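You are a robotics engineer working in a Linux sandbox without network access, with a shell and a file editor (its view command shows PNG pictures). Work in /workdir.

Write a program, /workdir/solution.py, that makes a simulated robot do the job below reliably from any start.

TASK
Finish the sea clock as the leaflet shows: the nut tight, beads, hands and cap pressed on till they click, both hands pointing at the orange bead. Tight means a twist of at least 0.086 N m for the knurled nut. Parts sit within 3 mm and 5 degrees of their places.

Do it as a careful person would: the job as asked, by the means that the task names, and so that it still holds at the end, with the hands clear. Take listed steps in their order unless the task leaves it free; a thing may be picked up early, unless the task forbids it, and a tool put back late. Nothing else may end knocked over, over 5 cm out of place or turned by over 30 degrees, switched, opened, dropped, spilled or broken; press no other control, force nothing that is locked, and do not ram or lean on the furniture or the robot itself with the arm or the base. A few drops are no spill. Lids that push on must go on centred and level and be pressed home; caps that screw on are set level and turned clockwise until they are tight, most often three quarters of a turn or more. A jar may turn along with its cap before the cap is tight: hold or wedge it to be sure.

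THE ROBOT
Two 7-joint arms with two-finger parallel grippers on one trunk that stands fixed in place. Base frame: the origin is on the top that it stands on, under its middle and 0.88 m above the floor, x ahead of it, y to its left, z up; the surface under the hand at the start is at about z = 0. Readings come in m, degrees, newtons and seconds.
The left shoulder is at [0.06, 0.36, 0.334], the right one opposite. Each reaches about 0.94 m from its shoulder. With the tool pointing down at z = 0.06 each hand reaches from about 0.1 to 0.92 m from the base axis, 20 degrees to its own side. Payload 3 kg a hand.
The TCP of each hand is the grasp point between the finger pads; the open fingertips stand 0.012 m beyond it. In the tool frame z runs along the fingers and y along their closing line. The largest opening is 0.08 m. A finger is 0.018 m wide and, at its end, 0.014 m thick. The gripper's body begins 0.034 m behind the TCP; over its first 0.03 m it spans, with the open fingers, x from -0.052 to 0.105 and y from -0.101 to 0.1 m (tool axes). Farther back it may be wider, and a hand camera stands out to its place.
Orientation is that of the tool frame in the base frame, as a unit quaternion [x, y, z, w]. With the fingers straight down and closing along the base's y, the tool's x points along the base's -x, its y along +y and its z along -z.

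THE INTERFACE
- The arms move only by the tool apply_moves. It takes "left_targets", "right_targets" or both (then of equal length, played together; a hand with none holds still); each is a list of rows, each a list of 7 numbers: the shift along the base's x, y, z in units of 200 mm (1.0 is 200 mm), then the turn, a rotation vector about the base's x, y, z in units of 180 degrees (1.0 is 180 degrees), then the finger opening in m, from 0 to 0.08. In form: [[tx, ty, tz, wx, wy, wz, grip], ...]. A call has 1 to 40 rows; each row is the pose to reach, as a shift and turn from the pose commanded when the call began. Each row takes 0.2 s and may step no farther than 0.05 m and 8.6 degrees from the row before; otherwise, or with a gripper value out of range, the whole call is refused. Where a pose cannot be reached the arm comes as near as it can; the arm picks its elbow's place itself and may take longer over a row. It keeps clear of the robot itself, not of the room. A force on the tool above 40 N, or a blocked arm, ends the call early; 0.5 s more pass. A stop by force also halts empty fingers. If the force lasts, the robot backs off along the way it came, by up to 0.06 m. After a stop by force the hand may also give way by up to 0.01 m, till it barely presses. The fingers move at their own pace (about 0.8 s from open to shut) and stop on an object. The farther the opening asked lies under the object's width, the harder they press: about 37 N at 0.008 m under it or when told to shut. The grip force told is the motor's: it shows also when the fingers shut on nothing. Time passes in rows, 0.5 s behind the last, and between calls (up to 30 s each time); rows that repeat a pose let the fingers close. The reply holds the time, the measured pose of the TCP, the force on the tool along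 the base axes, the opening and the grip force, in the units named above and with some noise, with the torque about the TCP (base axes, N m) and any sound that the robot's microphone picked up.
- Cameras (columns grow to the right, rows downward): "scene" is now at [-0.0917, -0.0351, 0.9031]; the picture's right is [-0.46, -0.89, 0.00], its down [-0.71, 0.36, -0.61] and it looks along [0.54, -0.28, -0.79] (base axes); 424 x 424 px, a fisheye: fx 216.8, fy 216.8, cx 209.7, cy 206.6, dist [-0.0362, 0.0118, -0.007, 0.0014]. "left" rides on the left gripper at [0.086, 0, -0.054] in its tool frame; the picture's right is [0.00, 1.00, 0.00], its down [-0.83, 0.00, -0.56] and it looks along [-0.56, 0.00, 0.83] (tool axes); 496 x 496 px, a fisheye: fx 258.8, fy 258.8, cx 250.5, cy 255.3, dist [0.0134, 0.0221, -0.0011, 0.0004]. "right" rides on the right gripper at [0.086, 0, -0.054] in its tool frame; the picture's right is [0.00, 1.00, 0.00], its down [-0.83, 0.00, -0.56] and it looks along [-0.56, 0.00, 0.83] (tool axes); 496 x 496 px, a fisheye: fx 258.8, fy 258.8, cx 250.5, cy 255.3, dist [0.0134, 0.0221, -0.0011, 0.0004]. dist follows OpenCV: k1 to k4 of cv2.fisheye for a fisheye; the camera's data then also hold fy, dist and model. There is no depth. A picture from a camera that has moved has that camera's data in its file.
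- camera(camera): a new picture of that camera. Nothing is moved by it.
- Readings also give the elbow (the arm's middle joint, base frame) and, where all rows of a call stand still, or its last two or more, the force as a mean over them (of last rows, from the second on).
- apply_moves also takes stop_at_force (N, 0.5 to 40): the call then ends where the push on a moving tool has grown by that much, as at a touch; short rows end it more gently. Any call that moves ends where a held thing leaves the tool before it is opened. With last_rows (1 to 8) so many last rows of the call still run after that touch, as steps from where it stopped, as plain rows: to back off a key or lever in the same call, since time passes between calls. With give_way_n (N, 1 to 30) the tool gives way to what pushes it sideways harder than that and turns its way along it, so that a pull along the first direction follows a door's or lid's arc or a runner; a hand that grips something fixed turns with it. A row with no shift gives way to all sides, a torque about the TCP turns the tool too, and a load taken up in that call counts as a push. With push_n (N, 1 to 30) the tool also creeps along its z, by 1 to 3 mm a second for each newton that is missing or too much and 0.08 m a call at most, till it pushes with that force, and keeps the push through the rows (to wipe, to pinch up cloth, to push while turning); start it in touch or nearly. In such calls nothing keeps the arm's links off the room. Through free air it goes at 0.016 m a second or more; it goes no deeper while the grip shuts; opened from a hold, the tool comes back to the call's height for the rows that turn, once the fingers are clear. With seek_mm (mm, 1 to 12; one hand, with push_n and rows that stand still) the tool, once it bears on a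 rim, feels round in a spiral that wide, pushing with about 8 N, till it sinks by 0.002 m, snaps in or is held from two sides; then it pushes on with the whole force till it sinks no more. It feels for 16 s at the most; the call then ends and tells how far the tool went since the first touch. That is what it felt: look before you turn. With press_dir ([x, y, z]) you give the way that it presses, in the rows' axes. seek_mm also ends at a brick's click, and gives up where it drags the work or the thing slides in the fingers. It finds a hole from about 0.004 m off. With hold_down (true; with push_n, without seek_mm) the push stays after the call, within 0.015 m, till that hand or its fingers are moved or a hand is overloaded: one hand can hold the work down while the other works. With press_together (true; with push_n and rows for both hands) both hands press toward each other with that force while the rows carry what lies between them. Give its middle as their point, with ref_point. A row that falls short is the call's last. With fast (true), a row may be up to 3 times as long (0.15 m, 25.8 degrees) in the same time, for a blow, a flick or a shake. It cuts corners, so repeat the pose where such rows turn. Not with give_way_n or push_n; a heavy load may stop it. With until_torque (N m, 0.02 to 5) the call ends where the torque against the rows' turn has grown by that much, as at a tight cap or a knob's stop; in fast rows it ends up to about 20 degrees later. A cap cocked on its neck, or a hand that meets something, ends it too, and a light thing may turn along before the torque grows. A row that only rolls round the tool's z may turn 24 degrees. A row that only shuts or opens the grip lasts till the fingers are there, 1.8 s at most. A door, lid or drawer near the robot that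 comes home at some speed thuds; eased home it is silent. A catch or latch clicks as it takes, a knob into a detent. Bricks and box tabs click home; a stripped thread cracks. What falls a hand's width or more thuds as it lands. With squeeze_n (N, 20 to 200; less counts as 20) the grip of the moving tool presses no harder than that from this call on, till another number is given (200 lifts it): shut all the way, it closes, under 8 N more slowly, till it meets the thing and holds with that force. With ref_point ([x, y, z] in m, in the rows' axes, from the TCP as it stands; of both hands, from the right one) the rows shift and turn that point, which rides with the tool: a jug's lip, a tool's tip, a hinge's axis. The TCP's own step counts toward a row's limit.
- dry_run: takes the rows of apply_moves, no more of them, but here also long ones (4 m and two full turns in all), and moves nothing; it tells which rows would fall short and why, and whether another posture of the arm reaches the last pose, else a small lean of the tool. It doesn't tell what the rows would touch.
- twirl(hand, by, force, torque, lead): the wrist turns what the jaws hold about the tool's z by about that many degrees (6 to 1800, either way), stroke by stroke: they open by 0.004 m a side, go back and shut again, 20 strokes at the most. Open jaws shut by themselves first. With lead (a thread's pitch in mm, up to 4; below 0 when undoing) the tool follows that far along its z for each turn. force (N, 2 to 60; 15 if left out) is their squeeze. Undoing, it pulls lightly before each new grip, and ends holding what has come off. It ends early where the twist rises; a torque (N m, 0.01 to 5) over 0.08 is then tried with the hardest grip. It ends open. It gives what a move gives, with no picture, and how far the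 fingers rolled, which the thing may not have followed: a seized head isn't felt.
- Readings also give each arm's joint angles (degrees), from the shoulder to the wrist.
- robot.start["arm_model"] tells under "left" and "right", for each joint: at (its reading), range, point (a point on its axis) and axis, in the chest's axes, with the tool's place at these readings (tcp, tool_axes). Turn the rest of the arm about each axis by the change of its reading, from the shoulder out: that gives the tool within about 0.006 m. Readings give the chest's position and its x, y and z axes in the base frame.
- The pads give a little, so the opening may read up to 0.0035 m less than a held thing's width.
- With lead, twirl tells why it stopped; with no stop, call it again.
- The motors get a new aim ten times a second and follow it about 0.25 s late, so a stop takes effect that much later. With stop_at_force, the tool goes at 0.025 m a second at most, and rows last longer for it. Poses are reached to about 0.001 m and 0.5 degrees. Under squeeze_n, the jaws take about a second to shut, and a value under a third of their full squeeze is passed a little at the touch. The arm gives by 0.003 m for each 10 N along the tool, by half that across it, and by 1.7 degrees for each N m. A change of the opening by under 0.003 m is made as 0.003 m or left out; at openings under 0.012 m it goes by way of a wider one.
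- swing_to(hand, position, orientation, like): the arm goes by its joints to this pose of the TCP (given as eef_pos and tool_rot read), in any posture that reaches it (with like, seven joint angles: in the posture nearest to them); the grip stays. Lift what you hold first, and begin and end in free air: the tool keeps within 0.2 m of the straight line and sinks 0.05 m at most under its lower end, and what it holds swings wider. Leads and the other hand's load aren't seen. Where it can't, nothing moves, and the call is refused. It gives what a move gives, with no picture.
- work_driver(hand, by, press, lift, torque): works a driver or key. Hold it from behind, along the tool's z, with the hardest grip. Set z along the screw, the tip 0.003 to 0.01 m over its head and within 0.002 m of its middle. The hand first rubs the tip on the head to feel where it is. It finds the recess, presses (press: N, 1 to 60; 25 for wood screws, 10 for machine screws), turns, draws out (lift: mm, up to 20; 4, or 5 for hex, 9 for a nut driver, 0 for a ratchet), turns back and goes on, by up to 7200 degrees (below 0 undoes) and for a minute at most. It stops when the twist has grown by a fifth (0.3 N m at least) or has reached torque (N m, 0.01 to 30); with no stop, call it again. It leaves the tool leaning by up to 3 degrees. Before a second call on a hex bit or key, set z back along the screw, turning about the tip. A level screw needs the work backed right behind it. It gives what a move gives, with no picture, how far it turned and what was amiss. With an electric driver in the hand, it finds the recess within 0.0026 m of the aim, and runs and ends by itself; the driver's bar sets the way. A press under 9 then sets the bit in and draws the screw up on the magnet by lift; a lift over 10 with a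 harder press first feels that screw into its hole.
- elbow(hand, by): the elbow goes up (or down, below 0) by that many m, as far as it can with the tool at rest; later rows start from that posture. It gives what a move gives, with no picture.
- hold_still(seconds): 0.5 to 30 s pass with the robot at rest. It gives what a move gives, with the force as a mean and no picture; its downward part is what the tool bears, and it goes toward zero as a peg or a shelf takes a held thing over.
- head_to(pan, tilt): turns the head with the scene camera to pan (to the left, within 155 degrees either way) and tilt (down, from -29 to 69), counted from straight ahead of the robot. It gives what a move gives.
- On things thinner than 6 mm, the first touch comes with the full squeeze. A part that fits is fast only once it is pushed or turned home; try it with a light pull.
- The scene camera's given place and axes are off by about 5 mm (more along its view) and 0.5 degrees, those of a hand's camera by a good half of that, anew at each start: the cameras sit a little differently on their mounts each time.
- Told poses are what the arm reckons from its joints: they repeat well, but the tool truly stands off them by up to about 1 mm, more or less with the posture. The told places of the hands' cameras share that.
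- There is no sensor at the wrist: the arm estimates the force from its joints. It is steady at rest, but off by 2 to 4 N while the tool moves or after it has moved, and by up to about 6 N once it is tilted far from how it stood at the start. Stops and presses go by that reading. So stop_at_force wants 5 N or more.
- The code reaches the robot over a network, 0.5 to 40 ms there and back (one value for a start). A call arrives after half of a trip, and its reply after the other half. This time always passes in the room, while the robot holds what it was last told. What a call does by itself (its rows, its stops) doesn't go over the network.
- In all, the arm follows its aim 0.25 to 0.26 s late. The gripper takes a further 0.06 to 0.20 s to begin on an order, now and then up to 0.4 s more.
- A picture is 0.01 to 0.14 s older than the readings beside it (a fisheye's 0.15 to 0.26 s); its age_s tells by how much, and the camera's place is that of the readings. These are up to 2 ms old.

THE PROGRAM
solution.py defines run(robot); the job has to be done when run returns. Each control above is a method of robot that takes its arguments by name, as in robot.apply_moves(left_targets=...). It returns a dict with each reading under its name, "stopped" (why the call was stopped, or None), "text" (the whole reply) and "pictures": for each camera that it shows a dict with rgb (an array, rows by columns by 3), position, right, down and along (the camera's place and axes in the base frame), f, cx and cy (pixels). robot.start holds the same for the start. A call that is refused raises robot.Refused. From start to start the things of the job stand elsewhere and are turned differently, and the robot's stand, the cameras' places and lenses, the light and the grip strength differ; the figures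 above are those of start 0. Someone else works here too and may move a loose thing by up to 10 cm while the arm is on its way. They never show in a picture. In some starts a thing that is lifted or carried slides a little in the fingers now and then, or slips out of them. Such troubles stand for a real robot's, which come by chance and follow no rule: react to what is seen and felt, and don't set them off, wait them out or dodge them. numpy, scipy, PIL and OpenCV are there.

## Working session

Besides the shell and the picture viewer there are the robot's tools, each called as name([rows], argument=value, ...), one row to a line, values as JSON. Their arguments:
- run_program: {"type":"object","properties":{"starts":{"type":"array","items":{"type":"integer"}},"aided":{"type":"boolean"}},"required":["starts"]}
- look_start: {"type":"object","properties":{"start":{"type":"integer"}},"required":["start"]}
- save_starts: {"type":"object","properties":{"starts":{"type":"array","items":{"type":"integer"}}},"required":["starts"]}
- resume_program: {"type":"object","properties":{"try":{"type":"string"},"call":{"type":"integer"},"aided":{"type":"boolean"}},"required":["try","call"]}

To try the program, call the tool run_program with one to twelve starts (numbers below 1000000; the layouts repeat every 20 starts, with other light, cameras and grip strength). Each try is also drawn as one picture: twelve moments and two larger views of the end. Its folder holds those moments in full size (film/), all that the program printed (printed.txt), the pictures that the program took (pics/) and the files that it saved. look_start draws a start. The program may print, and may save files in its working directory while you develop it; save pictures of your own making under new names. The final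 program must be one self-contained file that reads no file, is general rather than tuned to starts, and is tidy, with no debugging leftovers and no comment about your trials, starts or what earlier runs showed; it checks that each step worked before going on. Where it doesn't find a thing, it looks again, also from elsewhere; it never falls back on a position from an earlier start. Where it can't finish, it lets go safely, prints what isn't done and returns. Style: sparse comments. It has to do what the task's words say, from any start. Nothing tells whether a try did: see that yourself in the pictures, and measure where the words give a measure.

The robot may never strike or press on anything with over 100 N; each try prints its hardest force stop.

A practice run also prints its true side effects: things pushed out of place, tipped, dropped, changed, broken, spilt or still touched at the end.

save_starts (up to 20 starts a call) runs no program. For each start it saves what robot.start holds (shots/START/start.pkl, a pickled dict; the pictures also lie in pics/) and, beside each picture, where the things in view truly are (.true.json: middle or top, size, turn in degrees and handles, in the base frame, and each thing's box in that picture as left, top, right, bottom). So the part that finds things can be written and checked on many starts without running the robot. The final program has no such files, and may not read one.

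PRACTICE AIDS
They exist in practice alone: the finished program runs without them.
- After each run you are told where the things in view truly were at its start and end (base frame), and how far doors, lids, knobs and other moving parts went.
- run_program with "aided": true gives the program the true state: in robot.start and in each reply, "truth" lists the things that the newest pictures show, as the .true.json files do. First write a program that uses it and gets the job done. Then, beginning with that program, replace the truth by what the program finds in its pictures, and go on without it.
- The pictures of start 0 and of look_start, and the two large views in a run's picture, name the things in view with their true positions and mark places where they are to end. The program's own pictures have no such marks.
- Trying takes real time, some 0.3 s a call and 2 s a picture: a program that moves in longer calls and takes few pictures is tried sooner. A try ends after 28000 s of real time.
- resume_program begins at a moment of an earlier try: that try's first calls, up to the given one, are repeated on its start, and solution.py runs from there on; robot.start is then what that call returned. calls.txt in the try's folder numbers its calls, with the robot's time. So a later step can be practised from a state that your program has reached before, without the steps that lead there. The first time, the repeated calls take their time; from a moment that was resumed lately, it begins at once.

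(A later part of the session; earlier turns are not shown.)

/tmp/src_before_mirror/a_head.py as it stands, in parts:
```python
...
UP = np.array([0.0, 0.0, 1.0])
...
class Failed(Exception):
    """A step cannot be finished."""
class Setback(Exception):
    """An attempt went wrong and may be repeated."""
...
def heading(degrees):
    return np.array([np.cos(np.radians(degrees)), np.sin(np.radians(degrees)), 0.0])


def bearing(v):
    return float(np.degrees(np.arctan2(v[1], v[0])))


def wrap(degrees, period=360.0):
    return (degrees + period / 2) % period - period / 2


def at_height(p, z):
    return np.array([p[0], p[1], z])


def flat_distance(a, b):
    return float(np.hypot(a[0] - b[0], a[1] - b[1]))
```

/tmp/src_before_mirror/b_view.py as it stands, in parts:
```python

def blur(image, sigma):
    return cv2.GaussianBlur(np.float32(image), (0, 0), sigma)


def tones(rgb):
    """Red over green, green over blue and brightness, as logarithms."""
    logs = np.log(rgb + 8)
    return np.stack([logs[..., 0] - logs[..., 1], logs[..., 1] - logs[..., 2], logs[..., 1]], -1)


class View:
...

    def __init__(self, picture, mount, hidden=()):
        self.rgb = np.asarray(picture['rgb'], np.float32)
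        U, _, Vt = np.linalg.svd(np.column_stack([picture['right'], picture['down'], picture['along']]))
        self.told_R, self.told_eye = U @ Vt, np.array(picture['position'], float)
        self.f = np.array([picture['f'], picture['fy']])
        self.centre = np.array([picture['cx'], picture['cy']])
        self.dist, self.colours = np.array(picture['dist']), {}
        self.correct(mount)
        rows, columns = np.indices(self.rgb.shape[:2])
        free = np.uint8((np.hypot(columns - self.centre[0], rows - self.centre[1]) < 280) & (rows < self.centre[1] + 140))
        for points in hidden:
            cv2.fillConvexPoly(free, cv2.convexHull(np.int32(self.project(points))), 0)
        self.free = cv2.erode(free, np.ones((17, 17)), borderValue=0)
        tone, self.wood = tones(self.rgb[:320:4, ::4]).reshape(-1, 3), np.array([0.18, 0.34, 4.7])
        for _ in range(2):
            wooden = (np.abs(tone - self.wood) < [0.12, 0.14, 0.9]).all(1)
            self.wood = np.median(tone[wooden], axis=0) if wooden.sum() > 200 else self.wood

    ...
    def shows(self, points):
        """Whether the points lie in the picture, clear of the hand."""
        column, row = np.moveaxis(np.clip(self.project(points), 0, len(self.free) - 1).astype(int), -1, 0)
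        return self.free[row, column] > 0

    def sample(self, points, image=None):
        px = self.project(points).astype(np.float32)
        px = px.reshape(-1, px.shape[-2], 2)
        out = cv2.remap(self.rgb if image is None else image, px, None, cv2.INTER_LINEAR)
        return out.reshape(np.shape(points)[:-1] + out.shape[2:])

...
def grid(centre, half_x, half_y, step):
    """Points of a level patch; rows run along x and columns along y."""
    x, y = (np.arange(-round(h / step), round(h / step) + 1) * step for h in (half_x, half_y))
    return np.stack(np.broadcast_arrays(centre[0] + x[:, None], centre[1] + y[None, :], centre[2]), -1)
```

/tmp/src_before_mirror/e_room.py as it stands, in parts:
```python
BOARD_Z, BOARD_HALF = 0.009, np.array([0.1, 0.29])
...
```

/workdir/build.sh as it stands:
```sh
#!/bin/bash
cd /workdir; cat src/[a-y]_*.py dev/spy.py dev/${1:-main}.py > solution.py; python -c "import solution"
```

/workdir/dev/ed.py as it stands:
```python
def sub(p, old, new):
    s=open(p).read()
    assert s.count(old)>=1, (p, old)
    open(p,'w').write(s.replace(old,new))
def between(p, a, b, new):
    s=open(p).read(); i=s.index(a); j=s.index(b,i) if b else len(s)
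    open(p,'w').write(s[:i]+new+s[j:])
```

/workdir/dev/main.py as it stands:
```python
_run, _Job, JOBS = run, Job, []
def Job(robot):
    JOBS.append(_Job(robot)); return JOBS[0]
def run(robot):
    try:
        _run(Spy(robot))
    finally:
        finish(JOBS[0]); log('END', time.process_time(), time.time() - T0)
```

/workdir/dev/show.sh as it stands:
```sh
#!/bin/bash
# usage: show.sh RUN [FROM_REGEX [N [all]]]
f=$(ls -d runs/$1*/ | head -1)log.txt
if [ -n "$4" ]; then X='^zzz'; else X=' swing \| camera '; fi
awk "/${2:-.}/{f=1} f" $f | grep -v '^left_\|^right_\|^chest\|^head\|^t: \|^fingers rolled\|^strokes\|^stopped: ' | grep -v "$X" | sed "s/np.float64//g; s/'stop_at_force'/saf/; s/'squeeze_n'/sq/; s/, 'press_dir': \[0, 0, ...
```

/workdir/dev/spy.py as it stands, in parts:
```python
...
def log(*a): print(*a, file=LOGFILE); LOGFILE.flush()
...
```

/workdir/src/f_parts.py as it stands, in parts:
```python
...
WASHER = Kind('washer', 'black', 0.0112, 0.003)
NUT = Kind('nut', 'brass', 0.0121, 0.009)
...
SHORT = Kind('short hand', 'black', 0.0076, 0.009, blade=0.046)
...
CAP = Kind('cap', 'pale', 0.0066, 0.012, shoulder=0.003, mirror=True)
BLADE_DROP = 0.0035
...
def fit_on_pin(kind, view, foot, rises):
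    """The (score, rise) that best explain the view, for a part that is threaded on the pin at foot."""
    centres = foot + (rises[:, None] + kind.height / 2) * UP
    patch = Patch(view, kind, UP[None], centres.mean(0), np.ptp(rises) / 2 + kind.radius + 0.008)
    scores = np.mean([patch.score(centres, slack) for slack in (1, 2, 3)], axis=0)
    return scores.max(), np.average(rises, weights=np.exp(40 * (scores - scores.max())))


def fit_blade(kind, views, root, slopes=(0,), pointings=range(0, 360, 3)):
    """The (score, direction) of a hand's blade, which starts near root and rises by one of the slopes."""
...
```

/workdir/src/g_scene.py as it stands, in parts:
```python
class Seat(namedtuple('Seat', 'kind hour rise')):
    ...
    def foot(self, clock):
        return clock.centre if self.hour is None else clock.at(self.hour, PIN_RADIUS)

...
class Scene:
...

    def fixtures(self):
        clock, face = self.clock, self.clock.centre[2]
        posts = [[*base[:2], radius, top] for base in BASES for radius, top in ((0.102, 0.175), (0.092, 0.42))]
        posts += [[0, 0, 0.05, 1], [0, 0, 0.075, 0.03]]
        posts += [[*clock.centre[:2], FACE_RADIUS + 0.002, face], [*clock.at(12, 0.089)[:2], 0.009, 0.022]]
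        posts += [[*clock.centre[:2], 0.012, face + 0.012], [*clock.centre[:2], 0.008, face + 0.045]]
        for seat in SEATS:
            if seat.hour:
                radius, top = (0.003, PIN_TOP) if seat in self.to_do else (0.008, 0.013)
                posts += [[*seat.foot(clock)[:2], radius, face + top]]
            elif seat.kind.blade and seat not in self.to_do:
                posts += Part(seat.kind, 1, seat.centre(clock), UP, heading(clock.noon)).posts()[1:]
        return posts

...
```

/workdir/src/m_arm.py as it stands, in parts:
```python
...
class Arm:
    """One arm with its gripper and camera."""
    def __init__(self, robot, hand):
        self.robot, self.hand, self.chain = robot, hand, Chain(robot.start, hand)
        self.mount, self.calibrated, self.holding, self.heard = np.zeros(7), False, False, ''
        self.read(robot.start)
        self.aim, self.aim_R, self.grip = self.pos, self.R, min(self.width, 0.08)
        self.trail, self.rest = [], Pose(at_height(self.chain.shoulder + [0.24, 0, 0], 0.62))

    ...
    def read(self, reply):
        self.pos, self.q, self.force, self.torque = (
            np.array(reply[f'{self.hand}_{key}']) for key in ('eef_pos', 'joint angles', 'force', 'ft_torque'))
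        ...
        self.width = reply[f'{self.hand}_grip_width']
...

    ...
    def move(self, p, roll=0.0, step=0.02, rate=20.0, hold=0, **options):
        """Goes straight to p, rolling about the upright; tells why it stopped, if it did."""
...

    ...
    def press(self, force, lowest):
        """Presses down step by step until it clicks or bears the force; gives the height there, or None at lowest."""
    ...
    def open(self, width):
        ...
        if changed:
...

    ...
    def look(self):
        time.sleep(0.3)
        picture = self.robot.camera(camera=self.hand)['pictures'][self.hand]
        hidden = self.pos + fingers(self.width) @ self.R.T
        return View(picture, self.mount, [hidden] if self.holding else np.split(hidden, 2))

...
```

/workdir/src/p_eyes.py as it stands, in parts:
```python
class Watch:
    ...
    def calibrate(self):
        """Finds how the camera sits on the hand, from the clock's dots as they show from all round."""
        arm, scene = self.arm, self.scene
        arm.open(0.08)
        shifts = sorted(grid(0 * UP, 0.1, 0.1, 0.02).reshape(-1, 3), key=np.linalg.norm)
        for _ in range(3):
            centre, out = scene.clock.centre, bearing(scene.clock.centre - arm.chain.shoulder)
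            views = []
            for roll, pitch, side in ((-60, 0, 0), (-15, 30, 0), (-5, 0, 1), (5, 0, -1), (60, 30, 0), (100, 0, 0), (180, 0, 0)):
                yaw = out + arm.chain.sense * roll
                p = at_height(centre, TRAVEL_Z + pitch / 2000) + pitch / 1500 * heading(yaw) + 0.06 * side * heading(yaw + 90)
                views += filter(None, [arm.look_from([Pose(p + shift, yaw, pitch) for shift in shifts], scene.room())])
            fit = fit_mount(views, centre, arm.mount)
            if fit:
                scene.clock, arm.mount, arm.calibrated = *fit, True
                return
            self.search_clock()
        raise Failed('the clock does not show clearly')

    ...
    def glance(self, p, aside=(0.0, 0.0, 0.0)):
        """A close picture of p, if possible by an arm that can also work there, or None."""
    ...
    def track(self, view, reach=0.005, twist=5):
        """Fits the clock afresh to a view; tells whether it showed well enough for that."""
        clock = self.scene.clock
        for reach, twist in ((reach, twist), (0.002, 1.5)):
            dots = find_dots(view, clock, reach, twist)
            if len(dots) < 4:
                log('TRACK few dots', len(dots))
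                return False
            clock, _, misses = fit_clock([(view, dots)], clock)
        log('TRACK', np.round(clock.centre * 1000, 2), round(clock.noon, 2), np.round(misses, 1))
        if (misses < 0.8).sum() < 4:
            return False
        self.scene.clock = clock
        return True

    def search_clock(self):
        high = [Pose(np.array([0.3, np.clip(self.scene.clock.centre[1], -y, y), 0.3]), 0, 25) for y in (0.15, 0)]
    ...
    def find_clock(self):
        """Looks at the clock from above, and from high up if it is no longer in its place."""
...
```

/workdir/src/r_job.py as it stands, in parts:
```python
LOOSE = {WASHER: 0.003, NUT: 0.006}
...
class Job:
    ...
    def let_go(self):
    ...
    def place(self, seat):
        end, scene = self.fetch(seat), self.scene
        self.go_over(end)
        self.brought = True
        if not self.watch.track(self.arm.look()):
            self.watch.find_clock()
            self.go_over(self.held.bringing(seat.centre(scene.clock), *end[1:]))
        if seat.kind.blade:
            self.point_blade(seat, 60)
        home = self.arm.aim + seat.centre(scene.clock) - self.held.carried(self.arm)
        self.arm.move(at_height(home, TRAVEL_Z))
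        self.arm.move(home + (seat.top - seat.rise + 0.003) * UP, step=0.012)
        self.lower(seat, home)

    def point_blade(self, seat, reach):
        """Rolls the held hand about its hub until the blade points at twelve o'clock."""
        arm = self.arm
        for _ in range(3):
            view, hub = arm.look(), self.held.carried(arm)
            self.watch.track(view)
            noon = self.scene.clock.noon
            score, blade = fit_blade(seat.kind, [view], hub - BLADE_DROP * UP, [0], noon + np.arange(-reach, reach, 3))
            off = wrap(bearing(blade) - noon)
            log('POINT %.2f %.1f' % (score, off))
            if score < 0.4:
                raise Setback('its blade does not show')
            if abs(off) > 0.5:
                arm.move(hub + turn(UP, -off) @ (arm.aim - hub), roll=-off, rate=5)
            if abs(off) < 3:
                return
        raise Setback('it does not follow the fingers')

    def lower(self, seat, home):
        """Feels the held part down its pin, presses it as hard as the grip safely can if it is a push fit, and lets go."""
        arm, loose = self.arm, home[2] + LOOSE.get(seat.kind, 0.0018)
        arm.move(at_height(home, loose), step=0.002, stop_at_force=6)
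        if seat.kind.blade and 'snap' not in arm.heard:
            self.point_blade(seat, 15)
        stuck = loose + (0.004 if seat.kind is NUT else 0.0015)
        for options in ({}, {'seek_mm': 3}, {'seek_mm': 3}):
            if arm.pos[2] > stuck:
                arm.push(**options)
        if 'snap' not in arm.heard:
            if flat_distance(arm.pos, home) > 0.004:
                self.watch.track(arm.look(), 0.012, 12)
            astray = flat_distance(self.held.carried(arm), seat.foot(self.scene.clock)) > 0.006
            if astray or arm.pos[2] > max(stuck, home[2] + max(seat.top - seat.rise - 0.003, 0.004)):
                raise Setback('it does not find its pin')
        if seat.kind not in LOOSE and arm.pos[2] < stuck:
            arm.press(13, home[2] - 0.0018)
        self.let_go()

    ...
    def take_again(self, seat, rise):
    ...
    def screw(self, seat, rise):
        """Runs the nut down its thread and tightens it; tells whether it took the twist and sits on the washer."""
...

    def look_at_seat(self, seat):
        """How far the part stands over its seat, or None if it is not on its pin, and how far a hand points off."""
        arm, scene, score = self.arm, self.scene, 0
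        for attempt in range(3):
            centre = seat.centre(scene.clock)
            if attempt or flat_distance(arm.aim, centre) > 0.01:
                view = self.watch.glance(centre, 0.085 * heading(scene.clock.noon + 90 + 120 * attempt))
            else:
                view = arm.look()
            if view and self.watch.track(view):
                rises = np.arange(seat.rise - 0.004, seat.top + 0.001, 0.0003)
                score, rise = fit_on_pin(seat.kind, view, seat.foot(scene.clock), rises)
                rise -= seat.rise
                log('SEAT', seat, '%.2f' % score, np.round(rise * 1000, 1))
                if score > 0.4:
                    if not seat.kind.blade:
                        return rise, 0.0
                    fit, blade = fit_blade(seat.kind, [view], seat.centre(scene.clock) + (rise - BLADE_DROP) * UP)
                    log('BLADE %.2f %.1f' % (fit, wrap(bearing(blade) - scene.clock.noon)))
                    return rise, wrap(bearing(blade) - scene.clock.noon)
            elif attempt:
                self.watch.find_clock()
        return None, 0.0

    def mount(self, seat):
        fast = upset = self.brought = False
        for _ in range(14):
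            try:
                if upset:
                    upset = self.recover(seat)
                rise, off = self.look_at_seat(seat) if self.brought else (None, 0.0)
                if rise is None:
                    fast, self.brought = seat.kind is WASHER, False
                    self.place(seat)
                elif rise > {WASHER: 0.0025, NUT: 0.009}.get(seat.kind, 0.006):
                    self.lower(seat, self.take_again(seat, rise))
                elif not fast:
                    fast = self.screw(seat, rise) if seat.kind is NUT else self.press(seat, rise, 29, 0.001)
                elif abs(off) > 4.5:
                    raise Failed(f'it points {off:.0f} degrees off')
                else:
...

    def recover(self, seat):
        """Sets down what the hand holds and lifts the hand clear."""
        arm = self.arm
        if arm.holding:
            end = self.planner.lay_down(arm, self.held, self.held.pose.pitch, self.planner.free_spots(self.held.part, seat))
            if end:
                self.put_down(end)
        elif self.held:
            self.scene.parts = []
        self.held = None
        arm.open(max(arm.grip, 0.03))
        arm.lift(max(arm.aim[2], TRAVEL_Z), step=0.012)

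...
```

```bash
cd /workdir && python - <<'E'
exec(open('dev/ed.py').read())
sub('src/b_view.py','''

def blur(image, sigma):''','''

WOOD = (0.18, 0.34, 4.7)


def blur(image, sigma):''')
sub('src/b_view.py','def __init__(self, picture, mount, hidden=()):','def __init__(self, picture, mount, hidden=(), wood=WOOD):')
sub('src/b_view.py','.reshape(-1, 3), np.array([0.18, 0.34, 4.7])','.reshape(-1, 3), wood')
sub('src/m_arm.py',"self.mount, self.calibrated, self.holding, self.heard = np.zeros(7), False, False, ''",
"self.mount, self.wood, self.calibrated = np.zeros(7), WOOD, False\n        self.holding, self.heard = False, ''")
sub('src/m_arm.py',"[hidden] if self.holding else np.split(hidden, 2))","[hidden] if self.holding else np.split(hidden, 2), self.wood)")
sub('src/g_scene.py','''    def fixtures(self):''','''    def wood(self, views):
        """The tones in which the views show the board round the clock."""
        points = self.board.centre + grid(BOARD_Z * UP, 0.09, 0.28, 0.01).reshape(-1, 3) @ self.board.axes.T
        points = points[np.abs(np.linalg.norm(points - self.clock.centre, axis=1) - 0.17) < 0.05]
        seen = np.vstack([tones(view.sample(points))[view.shows(points)] for view in views])
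        return np.median(seen, axis=0) if len(seen) > 50 else WOOD

    def fixtures(self):''')
sub('src/p_eyes.py','''                scene.clock, arm.mount, arm.calibrated = *fit, True
''','''                scene.clock, arm.mount = fit
                arm.wood, arm.calibrated = scene.wood(views), True
                log('WOOD', np.round(arm.wood, 2))
''')
f='src/r_job.py'
sub(f,'''        if seat.kind.blade:
            self.point_blade(seat, 60)
''','''        if seat.kind.blade and not self.point_blade(seat, 60):
            raise Setback('its blade cannot be set')
''')
sub(f,'''"""Rolls the held hand about its hub until the blade points at twelve o'clock."""''','''"""Rolls the held hand about its hub; tells whether its blade then points at twelve o'clock."""''')
sub(f,'''                raise Setback('its blade does not show')
''','''                break
''')
sub(f,'''                return
        raise Setback('it does not follow the fingers')
''','''                return True
        return False
''')
sub(f,'''        if seat.kind.blade and 'snap' not in arm.heard:
            self.point_blade(seat, 15)
''','''        ready = seat.kind not in LOOSE and (not seat.kind.blade or 'snap' in arm.heard or self.point_blade(seat, 15))
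''')
sub(f,"if seat.kind not in LOOSE and arm.pos[2] < stuck:","if ready and arm.pos[2] < stuck:")
between(f,'    def look_at_seat','    def recover','''    def look_at_seat(self, seat):
        """How far the part stands over its seat, or None if it is not on its pin, and how far a hand points off."""
        scene, readings = self.scene, []
        for attempt in range(3):
            centre = seat.centre(scene.clock)
            if attempt or flat_distance(self.arm.aim, centre) > 0.01:
                view = self.watch.glance(centre, 0.085 * heading(scene.clock.noon + 90 + 120 * attempt))
            else:
                view = self.arm.look()
            if view and self.watch.track(view):
                rises = np.arange(seat.rise - 0.004, seat.top + 0.001, 0.0003)
                score, rise = fit_on_pin(seat.kind, view, seat.foot(scene.clock), rises)
                rise, off = rise - seat.rise, 0.0
                log('SEAT', seat, '%.2f' % score, np.round(rise * 1000, 1))
                if seat.kind.blade:
                    fit, blade = fit_blade(seat.kind, [view], seat.centre(scene.clock) + (rise - BLADE_DROP) * UP)
                    score, off = min(score, fit), wrap(bearing(blade) - scene.clock.noon)
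                    log('BLADE %.2f %.1f' % (fit, off))
                if score > 0.4:
                    if abs(off) < 2.5:
                        return rise, off
                    readings.append((rise, off))
            elif attempt:
                self.watch.find_clock()
        return sorted(readings, key=lambda reading: reading[1])[len(readings) // 2] if readings else (None, 0.0)

    def mount(self, seat):
        fast = upset = self.brought = False
        for _ in range(14):
            try:
                if upset:
                    upset = self.recover(seat)
                rise, off = self.look_at_seat(seat) if self.brought else (None, 0.0)
                if rise is None:
                    fast, self.brought = seat.kind is WASHER, False
                    self.place(seat)
                elif abs(off) > 3 and not fast:
                    self.take_again(seat, rise)
                    self.held.part.blade = heading(self.scene.clock.noon + off)
                    raise Setback('it sits askew')
                elif rise > {WASHER: 0.0025, NUT: 0.009}.get(seat.kind, 0.006):
                    self.lower(seat, self.take_again(seat, rise))
                elif not fast:
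                    fast = self.screw(seat, rise) if seat.kind is NUT else self.press(seat, rise, 29, 0.001)
                elif abs(off) > 5:
                    raise Failed(f'it points {off:.0f} degrees off')
                else:
                    return
            except (Setback, self.refusal) as setback:
                print(f'{seat}: {setback}')
                log('SETBACK', seat, setback)
                upset = True
            fast = fast or seat.kind is not NUT and any('snap' in arm.heard for arm in self.watch.arms)
            for arm in self.watch.arms:
                arm.heard = ''
        raise Failed('it would not go on')

''')
E
./build.sh; ls dev; cat dev/ex36.py
```

```text
ba1.py
base.py
cls.py
cls2.py
ed.py
ex1.py
ex10.py
ex11.py
ex12.py
ex13.py
ex14.py
ex15.py
ex16.py
ex17.py
ex18.py
ex19.py
ex2.py
ex20.py
ex21.py
ex22.py
ex23.py
ex24.py
ex3.py
ex36.py
ex4.py
ex5.py
ex6.py
ex7.py
ex8.py
ex9.py
fix0_left.npy
fix0_right.npy
kin.py
lib.py
main.py
mont.py
plantest.py
presses.py
replay.py
scantest.py
show.sh
spy.py
vis.py
woodtest.py
xarm.py
xops.py
xops2.py
def run(robot):
    spy = Spy(robot); job = Job(spy)
    job.scene = job.watch.begin(); job.planner = Planner(job.watch)
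    for _ in range(2):
        job.mount(job.scene.to_do[0]); job.scene.to_do.pop(0)
    seat = SEATS[1]
    def state(tag):
        r = spy.camera(camera=job.arm.hand); T = {t['name']: t for t in things(r['truth'])}
        n, c = T.get('knurled nut'), T.get('clock face')
        print(tag, 'nut', n and n['yaw'], 'clock', c and c['yaw'])
    job.take_again(seat, 0.0); arm = job.arm; state('start')
    for by, tq in ((24, 0.086), (24, 0.12), (-24, 0.05), (-24, 0.07), (-24, 0.086), (-24, 0.1), (-24, 0.12), (-24, 0.14), (-24, 0.17), (-24, 0.2), (90, 0.06), (90, 0.06), (24, 0.086), (24, 0.1), (24, 0.12), (24, 0.14), (24, 0.17), (24, 0.2), (24, 0.25), (24, 0.3)):
        r = spy.twirl(hand=arm.hand, by=by, torque=tq, force=15, lead=1.0 if by > 0 else -1.0)
        rolled = [l for l in r['text'].splitlines() if l.startswith(('fingers rolled', 'heard'))]
        state('%d %.3f %s %s' % (by, tq, rolled, (r['stopped'] or '-')[-30:]))
    dump()
```

```bash
cd /workdir && cat > dev/ex37.py <<'E'
_pb, _press, CALLS = Job.point_blade, Arm.press, {}
def pb(self, seat, reach):
    k = CALLS[seat] = CALLS.get(seat, 0) + 1
    if k == 1:
        _pb(self, seat, reach); self.arm.move(self.arm.aim, roll=14 if seat.kind is SHORT else -40, rate=5); return True
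    return False if k == 2 else _pb(self, seat, reach)
Job.point_blade = pb
Arm.press = lambda self, force, lowest: None if force == 13 else _press(self, force, lowest)
E
cat dev/main.py >> dev/ex37.py; ./build.sh ex37
```

```text
(no output)
```

run_program(starts=[79,6], aided=true)

```text
start 79: the program ran to its end; ended at 774 s after 431 calls; force stops 0; side effects: none; picture: runs/044_start79/film.png
truly, at the start (base frame, m): clock face middle [0.181, 0.001, 0.041], turned -12.0 degrees; washer middle [0.324, 0.137, 0.019], turned -90.0 degrees; knurled nut middle [0.242, 0.132, 0.014], turned -177.0 degrees; short hand middle [0.254, -0.121, 0.014], turned -90.0 degrees; long hand middle [0.298, -0.182, 0.014], turned -90.0 degrees; spindle cap middle [0.232, -0.2, 0.015], turned -96.0 degrees; orange hour bead middle [0.325, 0.257, 0.015], turned -90.0 degrees; white hour bead middle [0.327, 0.219, 0.015], turned -36.0 degrees; white hour bead middle [0.203, 0.285, 0.015], turned 8.0 degrees; white hour bead middle [0.19, 0.232, 0.015], turned 147.0 degrees; resin stirrer head middle [0.396, 0.45, 0.299], slid to 0.0 (shut 0.0, open 0.11); sea clock leaflet middle [0.533, -0.056, 0.133], turned -89.0 degrees; resin stirrer paddle middle [0.348, 0.45, 0.184], turned to 0.0 degrees (shut 0.0, open 360.0); resin stirrer plug middle [0.673, 0.35, 0.24], turned -90.0 degrees; paint shaker plug middle [0.673, 0.15, 0.24], turned -90.0 degrees; paint shaker rubber cup middle [0.453, 0.23, 0.082], slid to -0.0 (shut 0.0, open 0.004)
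truly, at the end (base frame, m): clock face middle [0.177, -0.002, 0.041], turned -15.0 degrees; washer middle [0.177, -0.002, 0.036], turned 138.0 degrees; knurled nut middle [0.177, -0.002, 0.042], turned 152.0 degrees; short hand middle [0.178, 0.017, 0.052], turned -1.0 degrees; long hand middle [0.298, -0.182, 0.014], turned -90.0 degrees; spindle cap middle [0.233, -0.2, 0.015], turned -96.0 degrees; orange hour bead middle [0.195, 0.062, 0.041], turned -35.0 degrees; white hour bead middle [0.241, -0.019, 0.041], turned -50.0 degrees; white hour bead middle [0.16, -0.066, 0.041], turned 94.0 degrees; white hour bead middle [0.114, 0.015, 0.041], turned -153.0 degrees; ink bottle middle [0.568, -0.35, 0.578], turned -110.0 degrees; ink bottle middle [0.565, -0.397, 0.578], turned -108.0 degrees; ink bottle middle [0.569, -0.303, 0.578], turned -58.0 degrees; ink bottle middle [0.567, -0.445, 0.578], turned -112.0 degrees; ink bottle middle [0.567, -0.252, 0.578], turned -100.0 degrees; ink bottle middle [0.567, -0.493, 0.578], turned -91.0 degrees
truly, parts that move: resin stirrer head slides from 0 (shut) to 110 (open) mm: 0 at the start, 0 to 0 on the way, 0 at the end; resin stirrer paddle turns from 0 (shut) to 360 (open) degrees: 0 at the start, 0 to 0 on the way, 0 at the end; paint shaker rubber cup slides from 0 (shut) to 4 (open) mm: -0 at the start, -0 to -0 on the way, -0 at the end; resin stirrer power switch turns from 0 (shut) to 40 (open) degrees: -0 at the start, -0 to -0 on the way, -0 at the end; resin bench first stack first drawer slides from 0 (shut) to 380 (open) mm: 0 at the start, 0 to 0 on the way, 0 at the end; ultraviolet lamp tray slides from 0 (shut) to 130 (open) mm: 0 at the start, 0 to 0 on the way, 0 at the end; ultraviolet lamp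 start button slides from 0 (shut) to 3 (open) mm: -0 at the start, -0 to -0 on the way, -0 at the end
orange bead at 12 o'clock: it is no longer there
Stopped: it points 14 degrees off
Not done: short hand, long hand, cap

start 6: the program ran to its end; ended at 692 s after 406 calls; force stops 0; side effects: none; picture: runs/044_start6/film.png
truly, at the start (base frame, m): clock face middle [0.217, -0.003, 0.041], turned -72.0 degrees; washer middle [0.353, 0.125, 0.019], turned -90.0 degrees; knurled nut middle [0.277, 0.143, 0.014], turned 123.0 degrees; short hand middle [0.323, -0.145, 0.014], turned -47.0 degrees; long hand middle [0.328, -0.195, 0.014], turned -90.0 degrees; spindle cap middle [0.173, -0.284, 0.006], turned -87.0 degrees; orange hour bead middle [0.353, 0.245, 0.015], turned -90.0 degrees; white hour bead middle [0.373, 0.167, 0.015], turned -109.0 degrees; white hour bead middle [0.227, 0.263, 0.015], turned -77.0 degrees; white hour bead middle [0.228, 0.167, 0.015], turned -33.0 degrees; resin stirrer head middle [0.396, 0.45, 0.299], slid to 0.0 (shut 0.0, open 0.11); sea clock leaflet middle [0.514, -0.067, 0.133], turned -89.0 degrees; resin stirrer paddle middle [0.348, 0.45, 0.184], turned to 0.0 degrees (shut 0.0, open 360.0); paint shaker plug middle [0.673, 0.15, 0.24], turned -90.0 degrees; paint shaker rubber cup middle [0.453, 0.23, 0.082], slid to -0.0 (shut 0.0, open 0.004); resin stirrer plug middle [0.673, 0.35, 0.24], turned -90.0 degrees
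truly, at the end (base frame, m): clock face middle [0.216, -0.004, 0.041], turned -73.0 degrees; washer middle [0.216, -0.004, 0.036], turned -102.0 degrees; knurled nut middle [0.216, -0.004, 0.042], turned 145.0 degrees; short hand middle [0.233, 0.006, 0.052], turned -59.0 degrees; long hand middle [0.328, -0.195, 0.014], turned -90.0 degrees; spindle cap middle [0.173, -0.284, 0.006], turned -87.0 degrees; orange hour bead middle [0.279, 0.015, 0.041], turned 117.0 degrees; white hour bead middle [0.197, 0.059, 0.041], turned 32.0 degrees; white hour bead middle [0.153, -0.023, 0.041], turned -90.0 degrees; white hour bead middle [0.236, -0.067, 0.041], turned -33.0 degrees; ink bottle middle [0.565, -0.397, 0.578], turned -108.0 degrees; ink bottle middle [0.568, -0.35, 0.578], turned -110.0 degrees; ink bottle middle [0.569, -0.303, 0.578], turned -58.0 degrees; ink bottle middle [0.567, -0.445, 0.578], turned -112.0 degrees; ink bottle middle [0.567, -0.252, 0.578], turned -100.0 degrees; ink bottle middle [0.567, -0.493, 0.578], turned -91.0 degrees
truly, parts that move: resin stirrer head slides from 0 (shut) to 110 (open) mm: 0 at the start, 0 to 0 on the way, 0 at the end; resin stirrer paddle turns from 0 (shut) to 360 (open) degrees: 0 at the start, 0 to 0 on the way, 0 at the end; paint shaker rubber cup slides from 0 (shut) to 4 (open) mm: -0 at the start, -0 to -0 on the way, -0 at the end; resin stirrer power switch turns from 0 (shut) to 40 (open) degrees: -0 at the start, -0 to -0 on the way, -0 at the end; resin bench first stack first drawer slides from 0 (shut) to 380 (open) mm: 0 at the start, 0 to 0 on the way, 0 at the end; ultraviolet lamp tray slides from 0 (shut) to 130 (open) mm: 0 at the start, 0 to 0 on the way, 0 at the end; ultraviolet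 lamp start button slides from 0 (shut) to 3 (open) mm: -0 at the start, -0 to -0 on the way, -0 at the end
orange bead at 12 o'clock: it is no longer there
orange bead at 12 o'clock: it slipped out of the fingers
Stopped: it points 14 degrees off
Not done: short hand, long hand, cap
```

```bash
cd /workdir && for s in 79 6; do dev/show.sh 044_start$s '========= short' 200 | awk '/^POINT/{f=1} f' | head -32; echo; done; grep -h 'FELT\|=====\|WOOD' runs/044_*/log.txt
```

```text
POINT 1.01 -0.5
#412 l t748/994 [177.1,-2.5,115.0] y-68.8 p-0.0 F [2.2,-0.5,1.4] Tz -0.04 w 13.8  
#413 l t748/995 [177.1,-2.5,115.0] y-68.8 p-0.0 F [2.2,-0.6,1.6] Tz -0.04 w 13.8  
#414 l t749/996 [177.3,-2.9,91.7] y-68.8 p-0.0 F [2.6,0.3,1.6] Tz 0.11 w 13.8  
#415 l t752/1001 [177.6,-3.1,72.2] y-68.8 p-0.0 F [2.1,-0.2,1.4] Tz 0.13 w 13.8 {saf: 6} ['stopped in row 12 (left hand): the force on the tool changed by as much as was asked; the commanded pose now l']
#416 l t754/1003 [177.6,-3.1,72.1] y-68.8 p-0.0 F [1.4,1.2,8.0] Tz 0.12 w 13.8 {'push_n': 8} 
#417 l t757/1010 [177.4,-2.3,63.2] y-68.8 p-0.4 F [0.8,0.3,1.4] Tz 0.22 w 13.8 {'push_n': 8,'seek_mm': 3} ['the left tool went since the first touch: [-0.0003,0.0007,-0.0089]','heard: snap','stopped in row 3 (l
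#418 l t758/1012 [177.4,-2.3,63.1] y-68.8 p-0.4 F [0.6,0.9,0.9] Tz 0.17 w 22.8  
#419 l t759/1013 [176.7,-2.4,117.3] y-68.8 p-0.4 F [1.4,-1.0,1.2] Tz -0.13 w 22.8  
TRACK [176.81  -2.65  35.3 ] 74.91 [0.  0.3 0.2 0.2 0.2 0.3 0.1]
SEAT short hand 0.77 -0.2
BLADE 1.00 14.1
#421 l t761/1015 [176.7,-2.6,117.2] y-68.8 p-0.4 F [1.6,-1.1,1.0] Tz -0.13 w 79.8  
TRACK few dots 3
TRACK [177.21  -2.18  35.3 ] 74.85 [0.2 0.1 0.1 0.2 0.2 0.2]
TRACK [177.62  -3.09  35.3 ] 74.94 [0.1 0.2 0.2 0.1 0.1]
SEAT short hand 0.80 0.6
BLADE 0.82 14.1
#428 l t769/1022 [298.0,-3.0,115.0] y-44.9 p0.1 F [0.7,-0.2,0.8] Tz -0.04 w 79.8  
END 42.787529184 1025.4515368938446

POINT 1.00 -0.5
#389 r t667/855 [215.7,-4.0,114.5] y-171.5 p-0.1 F [1.9,-1.6,0.5] Tz 0.01 w 14.3  
#390 r t668/855 [216.5,-5.1,114.6] y-171.6 p-0.2 F [1.9,-0.8,0.2] Tz 0.07 w 14.3  
#391 r t668/857 [215.6,-4.7,92.1] y-171.6 p-0.1 F [0.4,-2.0,2.1] Tz -0.02 w 14.3  
#392 r t671/861 [216.3,-4.6,72.2] y-171.6 p-0.2 F [0.9,-0.1,2.2] Tz -0.06 w 14.3 {saf: 6} ['stopped in row 12 (right hand): the force on the tool changed by as much as was asked; the commanded pose now ']
#393 r t672/863 [216.0,-4.5,71.9] y-171.6 p-0.2 F [-0.8,-1.9,7.6] Tz -0.07 w 14.3 {'push_n': 8} 
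#394 r t676/870 [215.5,-4.2,63.1] y-171.6 p0.4 F [1.2,-2.2,2.1] Tz 0.0 w 14.0 {'push_n': 8,'seek_mm': 3} ['the right tool went since the first touch: [-0.0005,0.0002,-0.0088]','heard: snap','stopped in row 3 (r
#395 r t676/871 [215.5,-4.2,63.0] y-171.6 p0.3 F [0.8,-1.9,1.0] Tz -0.05 w 23.0  
#396 r t678/872 [215.1,-4.5,117.4] y-171.5 p0.3 F [-0.4,-0.1,0.3] Tz -0.06 w 23.0  
TRACK [216.4   -4.38  35.3 ] 17.14 [0.1 0.2 0.2 0.6 0.2 0.1]
SEAT short hand 0.70 -1.7
BLADE 0.94 13.4
#398 r t680/874 [215.2,-4.4,117.2] y-171.6 p0.3 F [-0.3,-0.2,0.5] Tz -0.04 w 80.0  
TRACK [216.13  -4.17  35.3 ] 17.22 [0.1 0.1 0.2 0.4 0.3 0.1]
SEAT short hand 0.72 1.1
BLADE 0.94 15.3
TRACK [216.69  -3.83  35.3 ] 17.15 [0.  0.6 0.5 0.2 0.2]
SEAT short hand 0.72 0.7
BLADE 1.00 13.8
#403 r t687/881 [321.5,59.5,114.7] y75.2 p-0.1 F [0.7,-0.4,0.4] Tz 0.01 w 80.0  
END 48.325973084 884.4553384780884

WOOD [0.15 0.33 4.6 ]
========= washer
========= nut
FELT 0.0
========= orange bead at 12 o'clock
FELT -0.5
========= white bead at 3 o'clock
FELT -0.5
========= white bead at 6 o'clock
FELT 0.5
========= white bead at 9 o'clock
FELT -0.6
========= short hand
WOOD [0.2  0.41 4.7 ]
========= washer
========= nut
FELT 0.2
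========= orange bead at 12 o'clock
FELT 0.0
========= white bead at 3 o'clock
========= white bead at 6 o'clock
FELT -0.2
========= white bead at 9 o'clock
FELT -9.4
========= short hand
WOOD [0.32 0.49 4.66]
```

```bash
cd /workdir && python - <<'E'
exec(open('dev/ed.py').read())
f='src/r_job.py'
sub(f,'''        if seat.kind.blade and not self.point_blade(seat, 60):
            raise Setback('its blade cannot be set')
''','''        if seat.kind.blade:
            self.point_blade(seat)
''')
sub(f,'def point_blade(self, seat, reach):','def point_blade(self, seat):')
sub(f,'np.arange(-reach, reach, 3)','np.arange(-60, 60, 3)')
sub(f,'''"""Rolls the held hand about its hub; tells whether its blade then points at twelve o'clock."""''','''"""Rolls the held hand about its hub until the blade points at twelve o'clock."""''')
sub(f,'''            if score < 0.4:
                break
''','''            if score < 0.4:
                raise Setback('its blade does not show')
''')
sub(f,'''                return True
        return False
''','''                return
        raise Setback('it does not follow the fingers')
''')
sub(f,'''        ready = seat.kind not in LOOSE and (not seat.kind.blade or 'snap' in arm.heard or self.point_blade(seat, 15))
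''','''        if seat.kind.blade and 'snap' not in arm.heard:
            self.point_blade(seat)
''')
sub(f,"if ready and arm.pos[2] < stuck:","if seat.kind not in LOOSE and arm.pos[2] < stuck:")
E
cat > dev/ex37.py <<'E'
_lower, CALLS = Job.lower, {}
def lower(self, seat, home):
    k = CALLS[seat] = CALLS.get(seat, 0) + 1
    if k == 1 and seat.kind.blade:
        self.arm.move(self.arm.aim, roll=8 if seat.kind is SHORT else -40, rate=5)
        self.arm.move(at_height(home, home[2] + 0.0095), step=0.002, stop_at_force=6)
        return self.let_go()
    return _lower(self, seat, home)
Job.lower = lower
SEATS = SEATS[:2] + SEATS[6:] + SEATS[2:6]
_mount = Job.mount
def mount(self, seat):
    if seat.kind is CAP: raise Failed('end of the experiment')
    _mount(self, seat)
Job.mount = mount
E
cat dev/main.py >> dev/ex37.py; ./build.sh ex37
```

```text
(no output)
```

run_program(starts=[79,21], aided=true)

```text
start 79: the program ran to its end; ended at 641 s after 319 calls; force stops 0; side effects: none; picture: runs/045_start79/film.png
truly, at the start (base frame, m): clock face middle [0.181, 0.001, 0.041], turned -12.0 degrees; washer middle [0.324, 0.137, 0.019], turned -90.0 degrees; knurled nut middle [0.242, 0.132, 0.014], turned -177.0 degrees; short hand middle [0.254, -0.121, 0.014], turned -90.0 degrees; long hand middle [0.298, -0.182, 0.014], turned -90.0 degrees; spindle cap middle [0.232, -0.2, 0.015], turned -96.0 degrees; orange hour bead middle [0.325, 0.257, 0.015], turned -90.0 degrees; white hour bead middle [0.327, 0.219, 0.015], turned -36.0 degrees; white hour bead middle [0.203, 0.285, 0.015], turned 8.0 degrees; white hour bead middle [0.19, 0.232, 0.015], turned 147.0 degrees; resin stirrer head middle [0.396, 0.45, 0.299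], slid to 0.0 (shut 0.0, open 0.11); sea clock leaflet middle [0.533, -0.056, 0.133], turned -89.0 degrees; resin stirrer paddle middle [0.348, 0.45, 0.184], turned to 0.0 degrees (shut 0.0, open 360.0); resin stirrer plug middle [0.673, 0.35, 0.24], turned -90.0 degrees; paint shaker plug middle [0.673, 0.15, 0.24], turned -90.0 degrees; paint shaker rubber cup middle [0.453, 0.23, 0.082], slid to -0.0 (shut 0.0, open 0.004)
truly, at the end (base frame, m): clock face middle [0.182, -0.002, 0.041], turned -14.0 degrees; knurled nut middle [0.182, -0.002, 0.042], turned 172.0 degrees; short hand middle [0.186, 0.017, 0.052], turned -14.0 degrees; long hand middle [0.189, 0.029, 0.062], turned -13.0 degrees; spindle cap middle [0.233, -0.2, 0.015], turned -96.0 degrees; orange hour bead middle [0.325, 0.257, 0.015], turned -90.0 degrees; white hour bead middle [0.327, 0.219, 0.015], turned -36.0 degrees; white hour bead middle [0.203, 0.285, 0.015], turned 8.0 degrees; white hour bead middle [0.191, 0.232, 0.015], turned 147.0 degrees; ink bottle middle [0.568, -0.35, 0.578], turned -110.0 degrees; ink bottle middle [0.565, -0.397, 0.578], turned -108.0 degrees; ink bottle middle [0.569, -0.303, 0.578], turned -58.0 degrees; ink bottle middle [0.567, -0.252, 0.578], turned -100.0 degrees; ink bottle middle [0.567, -0.493, 0.578], turned -91.0 degrees; resin stirrer head middle [0.396, 0.45, 0.299], slid to 0.0 (shut 0.0, open 0.11); resin stirrer paddle middle [0.348, 0.45, 0.184], turned to 0.0 degrees (shut 0.0, open 360.0)
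truly, parts that move: resin stirrer head slides from 0 (shut) to 110 (open) mm: 0 at the start, 0 to 0 on the way, 0 at the end; resin stirrer paddle turns from 0 (shut) to 360 (open) degrees: 0 at the start, 0 to 0 on the way, 0 at the end; paint shaker rubber cup slides from 0 (shut) to 4 (open) mm: -0 at the start, -0 to -0 on the way, -0 at the end; resin stirrer power switch turns from 0 (shut) to 40 (open) degrees: -0 at the start, -0 to -0 on the way, -0 at the end; resin bench first stack first drawer slides from 0 (shut) to 380 (open) mm: 0 at the start, 0 to 0 on the way, 0 at the end; ultraviolet lamp tray slides from 0 (shut) to 130 (open) mm: 0 at the start, 0 to 0 on the way, 0 at the end; ultraviolet lamp start button slides from 0 (shut) to 3 (open) mm: -0 at the start, -0 to -0 on the way, -0 at the end
short hand: it sits askew
long hand: it sits askew
Stopped: end of the experiment
Not done: cap, orange bead at 12 o'clock, white bead at 3 o'clock, white bead at 6 o'clock, white bead at 9 o'clock

start 21: the program ran to its end; ended at 624 s after 315 calls; force stops 0; side effects: none; picture: runs/045_start21/film.png
truly, at the start (base frame, m): clock face middle [0.271, -0.011, 0.041], turned 28.0 degrees; washer middle [0.353, 0.125, 0.019], turned -90.0 degrees; knurled nut middle [0.297, 0.125, 0.014], turned -90.0 degrees; short hand middle [0.177, -0.164, 0.014], turned 103.0 degrees; long hand middle [0.33, -0.234, 0.014], turned -78.0 degrees; spindle cap middle [0.267, -0.292, 0.015], turned 45.0 degrees; orange hour bead middle [0.297, 0.306, 0.006], turned 15.0 degrees; white hour bead middle [0.372, 0.192, 0.015], turned 66.0 degrees; white hour bead middle [0.21, 0.228, 0.015], turned 102.0 degrees; white hour bead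 middle [0.204, 0.181, 0.015], turned -165.0 degrees; resin stirrer head middle [0.396, 0.45, 0.299], slid to 0.0 (shut 0.0, open 0.11); resin stirrer paddle middle [0.348, 0.45, 0.184], turned to 0.0 degrees (shut 0.0, open 360.0); sea clock leaflet middle [0.515, -0.077, 0.133], turned -88.0 degrees; paint shaker plug middle [0.673, 0.15, 0.24], turned -90.0 degrees; ink bottle middle [0.567, -0.252, 0.578], turned -100.0 degrees; paint shaker rubber cup middle [0.453, 0.23, 0.082], slid to -0.0 (shut 0.0, open 0.004)
truly, at the end (base frame, m): clock face middle [0.271, -0.012, 0.041], turned 28.0 degrees; knurled nut middle [0.271, -0.012, 0.042], turned -75.0 degrees; short hand middle [0.263, 0.005, 0.052], turned 27.0 degrees; long hand middle [0.257, 0.015, 0.062], turned 28.0 degrees; spindle cap middle [0.267, -0.292, 0.015], turned 45.0 degrees; orange hour bead middle [0.297, 0.306, 0.006], turned 15.0 degrees; white hour bead middle [0.372, 0.192, 0.015], turned 66.0 degrees; white hour bead middle [0.21, 0.228, 0.015], turned 102.0 degrees; white hour bead middle [0.204, 0.181, 0.015], turned -165.0 degrees; ink bottle middle [0.565, -0.397, 0.578], turned -108.0 degrees; ink bottle middle [0.568, -0.35, 0.578], turned -110.0 degrees; ink bottle middle [0.569, -0.303, 0.578], turned -58.0 degrees; ink bottle middle [0.567, -0.252, 0.578], turned -100.0 degrees; ink bottle middle [0.567, -0.493, 0.578], turned -91.0 degrees; resin stirrer head middle [0.396, 0.45, 0.299], slid to 0.0 (shut 0.0, open 0.11); resin stirrer paddle middle [0.348, 0.45, 0.184], turned to 0.0 degrees (shut 0.0, open 360.0)
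truly, parts that move: resin stirrer head slides from 0 (shut) to 110 (open) mm: 0 at the start, 0 to 0 on the way, 0 at the end; resin stirrer paddle turns from 0 (shut) to 360 (open) degrees: 0 at the start, 0 to 0 on the way, 0 at the end; paint shaker rubber cup slides from 0 (shut) to 4 (open) mm: -0 at the start, -0 to -0 on the way, -0 at the end; resin stirrer power switch turns from 0 (shut) to 40 (open) degrees: -0 at the start, -0 to -0 on the way, -0 at the end; resin bench first stack first drawer slides from 0 (shut) to 380 (open) mm: 0 at the start, 0 to 0 on the way, 0 at the end; ultraviolet lamp tray slides from 0 (shut) to 130 (open) mm: 0 at the start, 0 to 0 on the way, 0 at the end; ultraviolet lamp start button slides from 0 (shut) to 3 (open) mm: -0 at the start, -0 to -0 on the way, -0 at the end
short hand: it sits askew
long hand: it sits askew
Stopped: end of the experiment
Not done: cap, orange bead at 12 o'clock, white bead at 3 o'clock, white bead at 6 o'clock, white bead at 9 o'clock
```

```bash
cd /workdir && ./build.sh && du -sh runs && df -h /workdir | tail -1
```

```text
8.5G	runs
/dev/vda        252G   10G   72G  13% /
```

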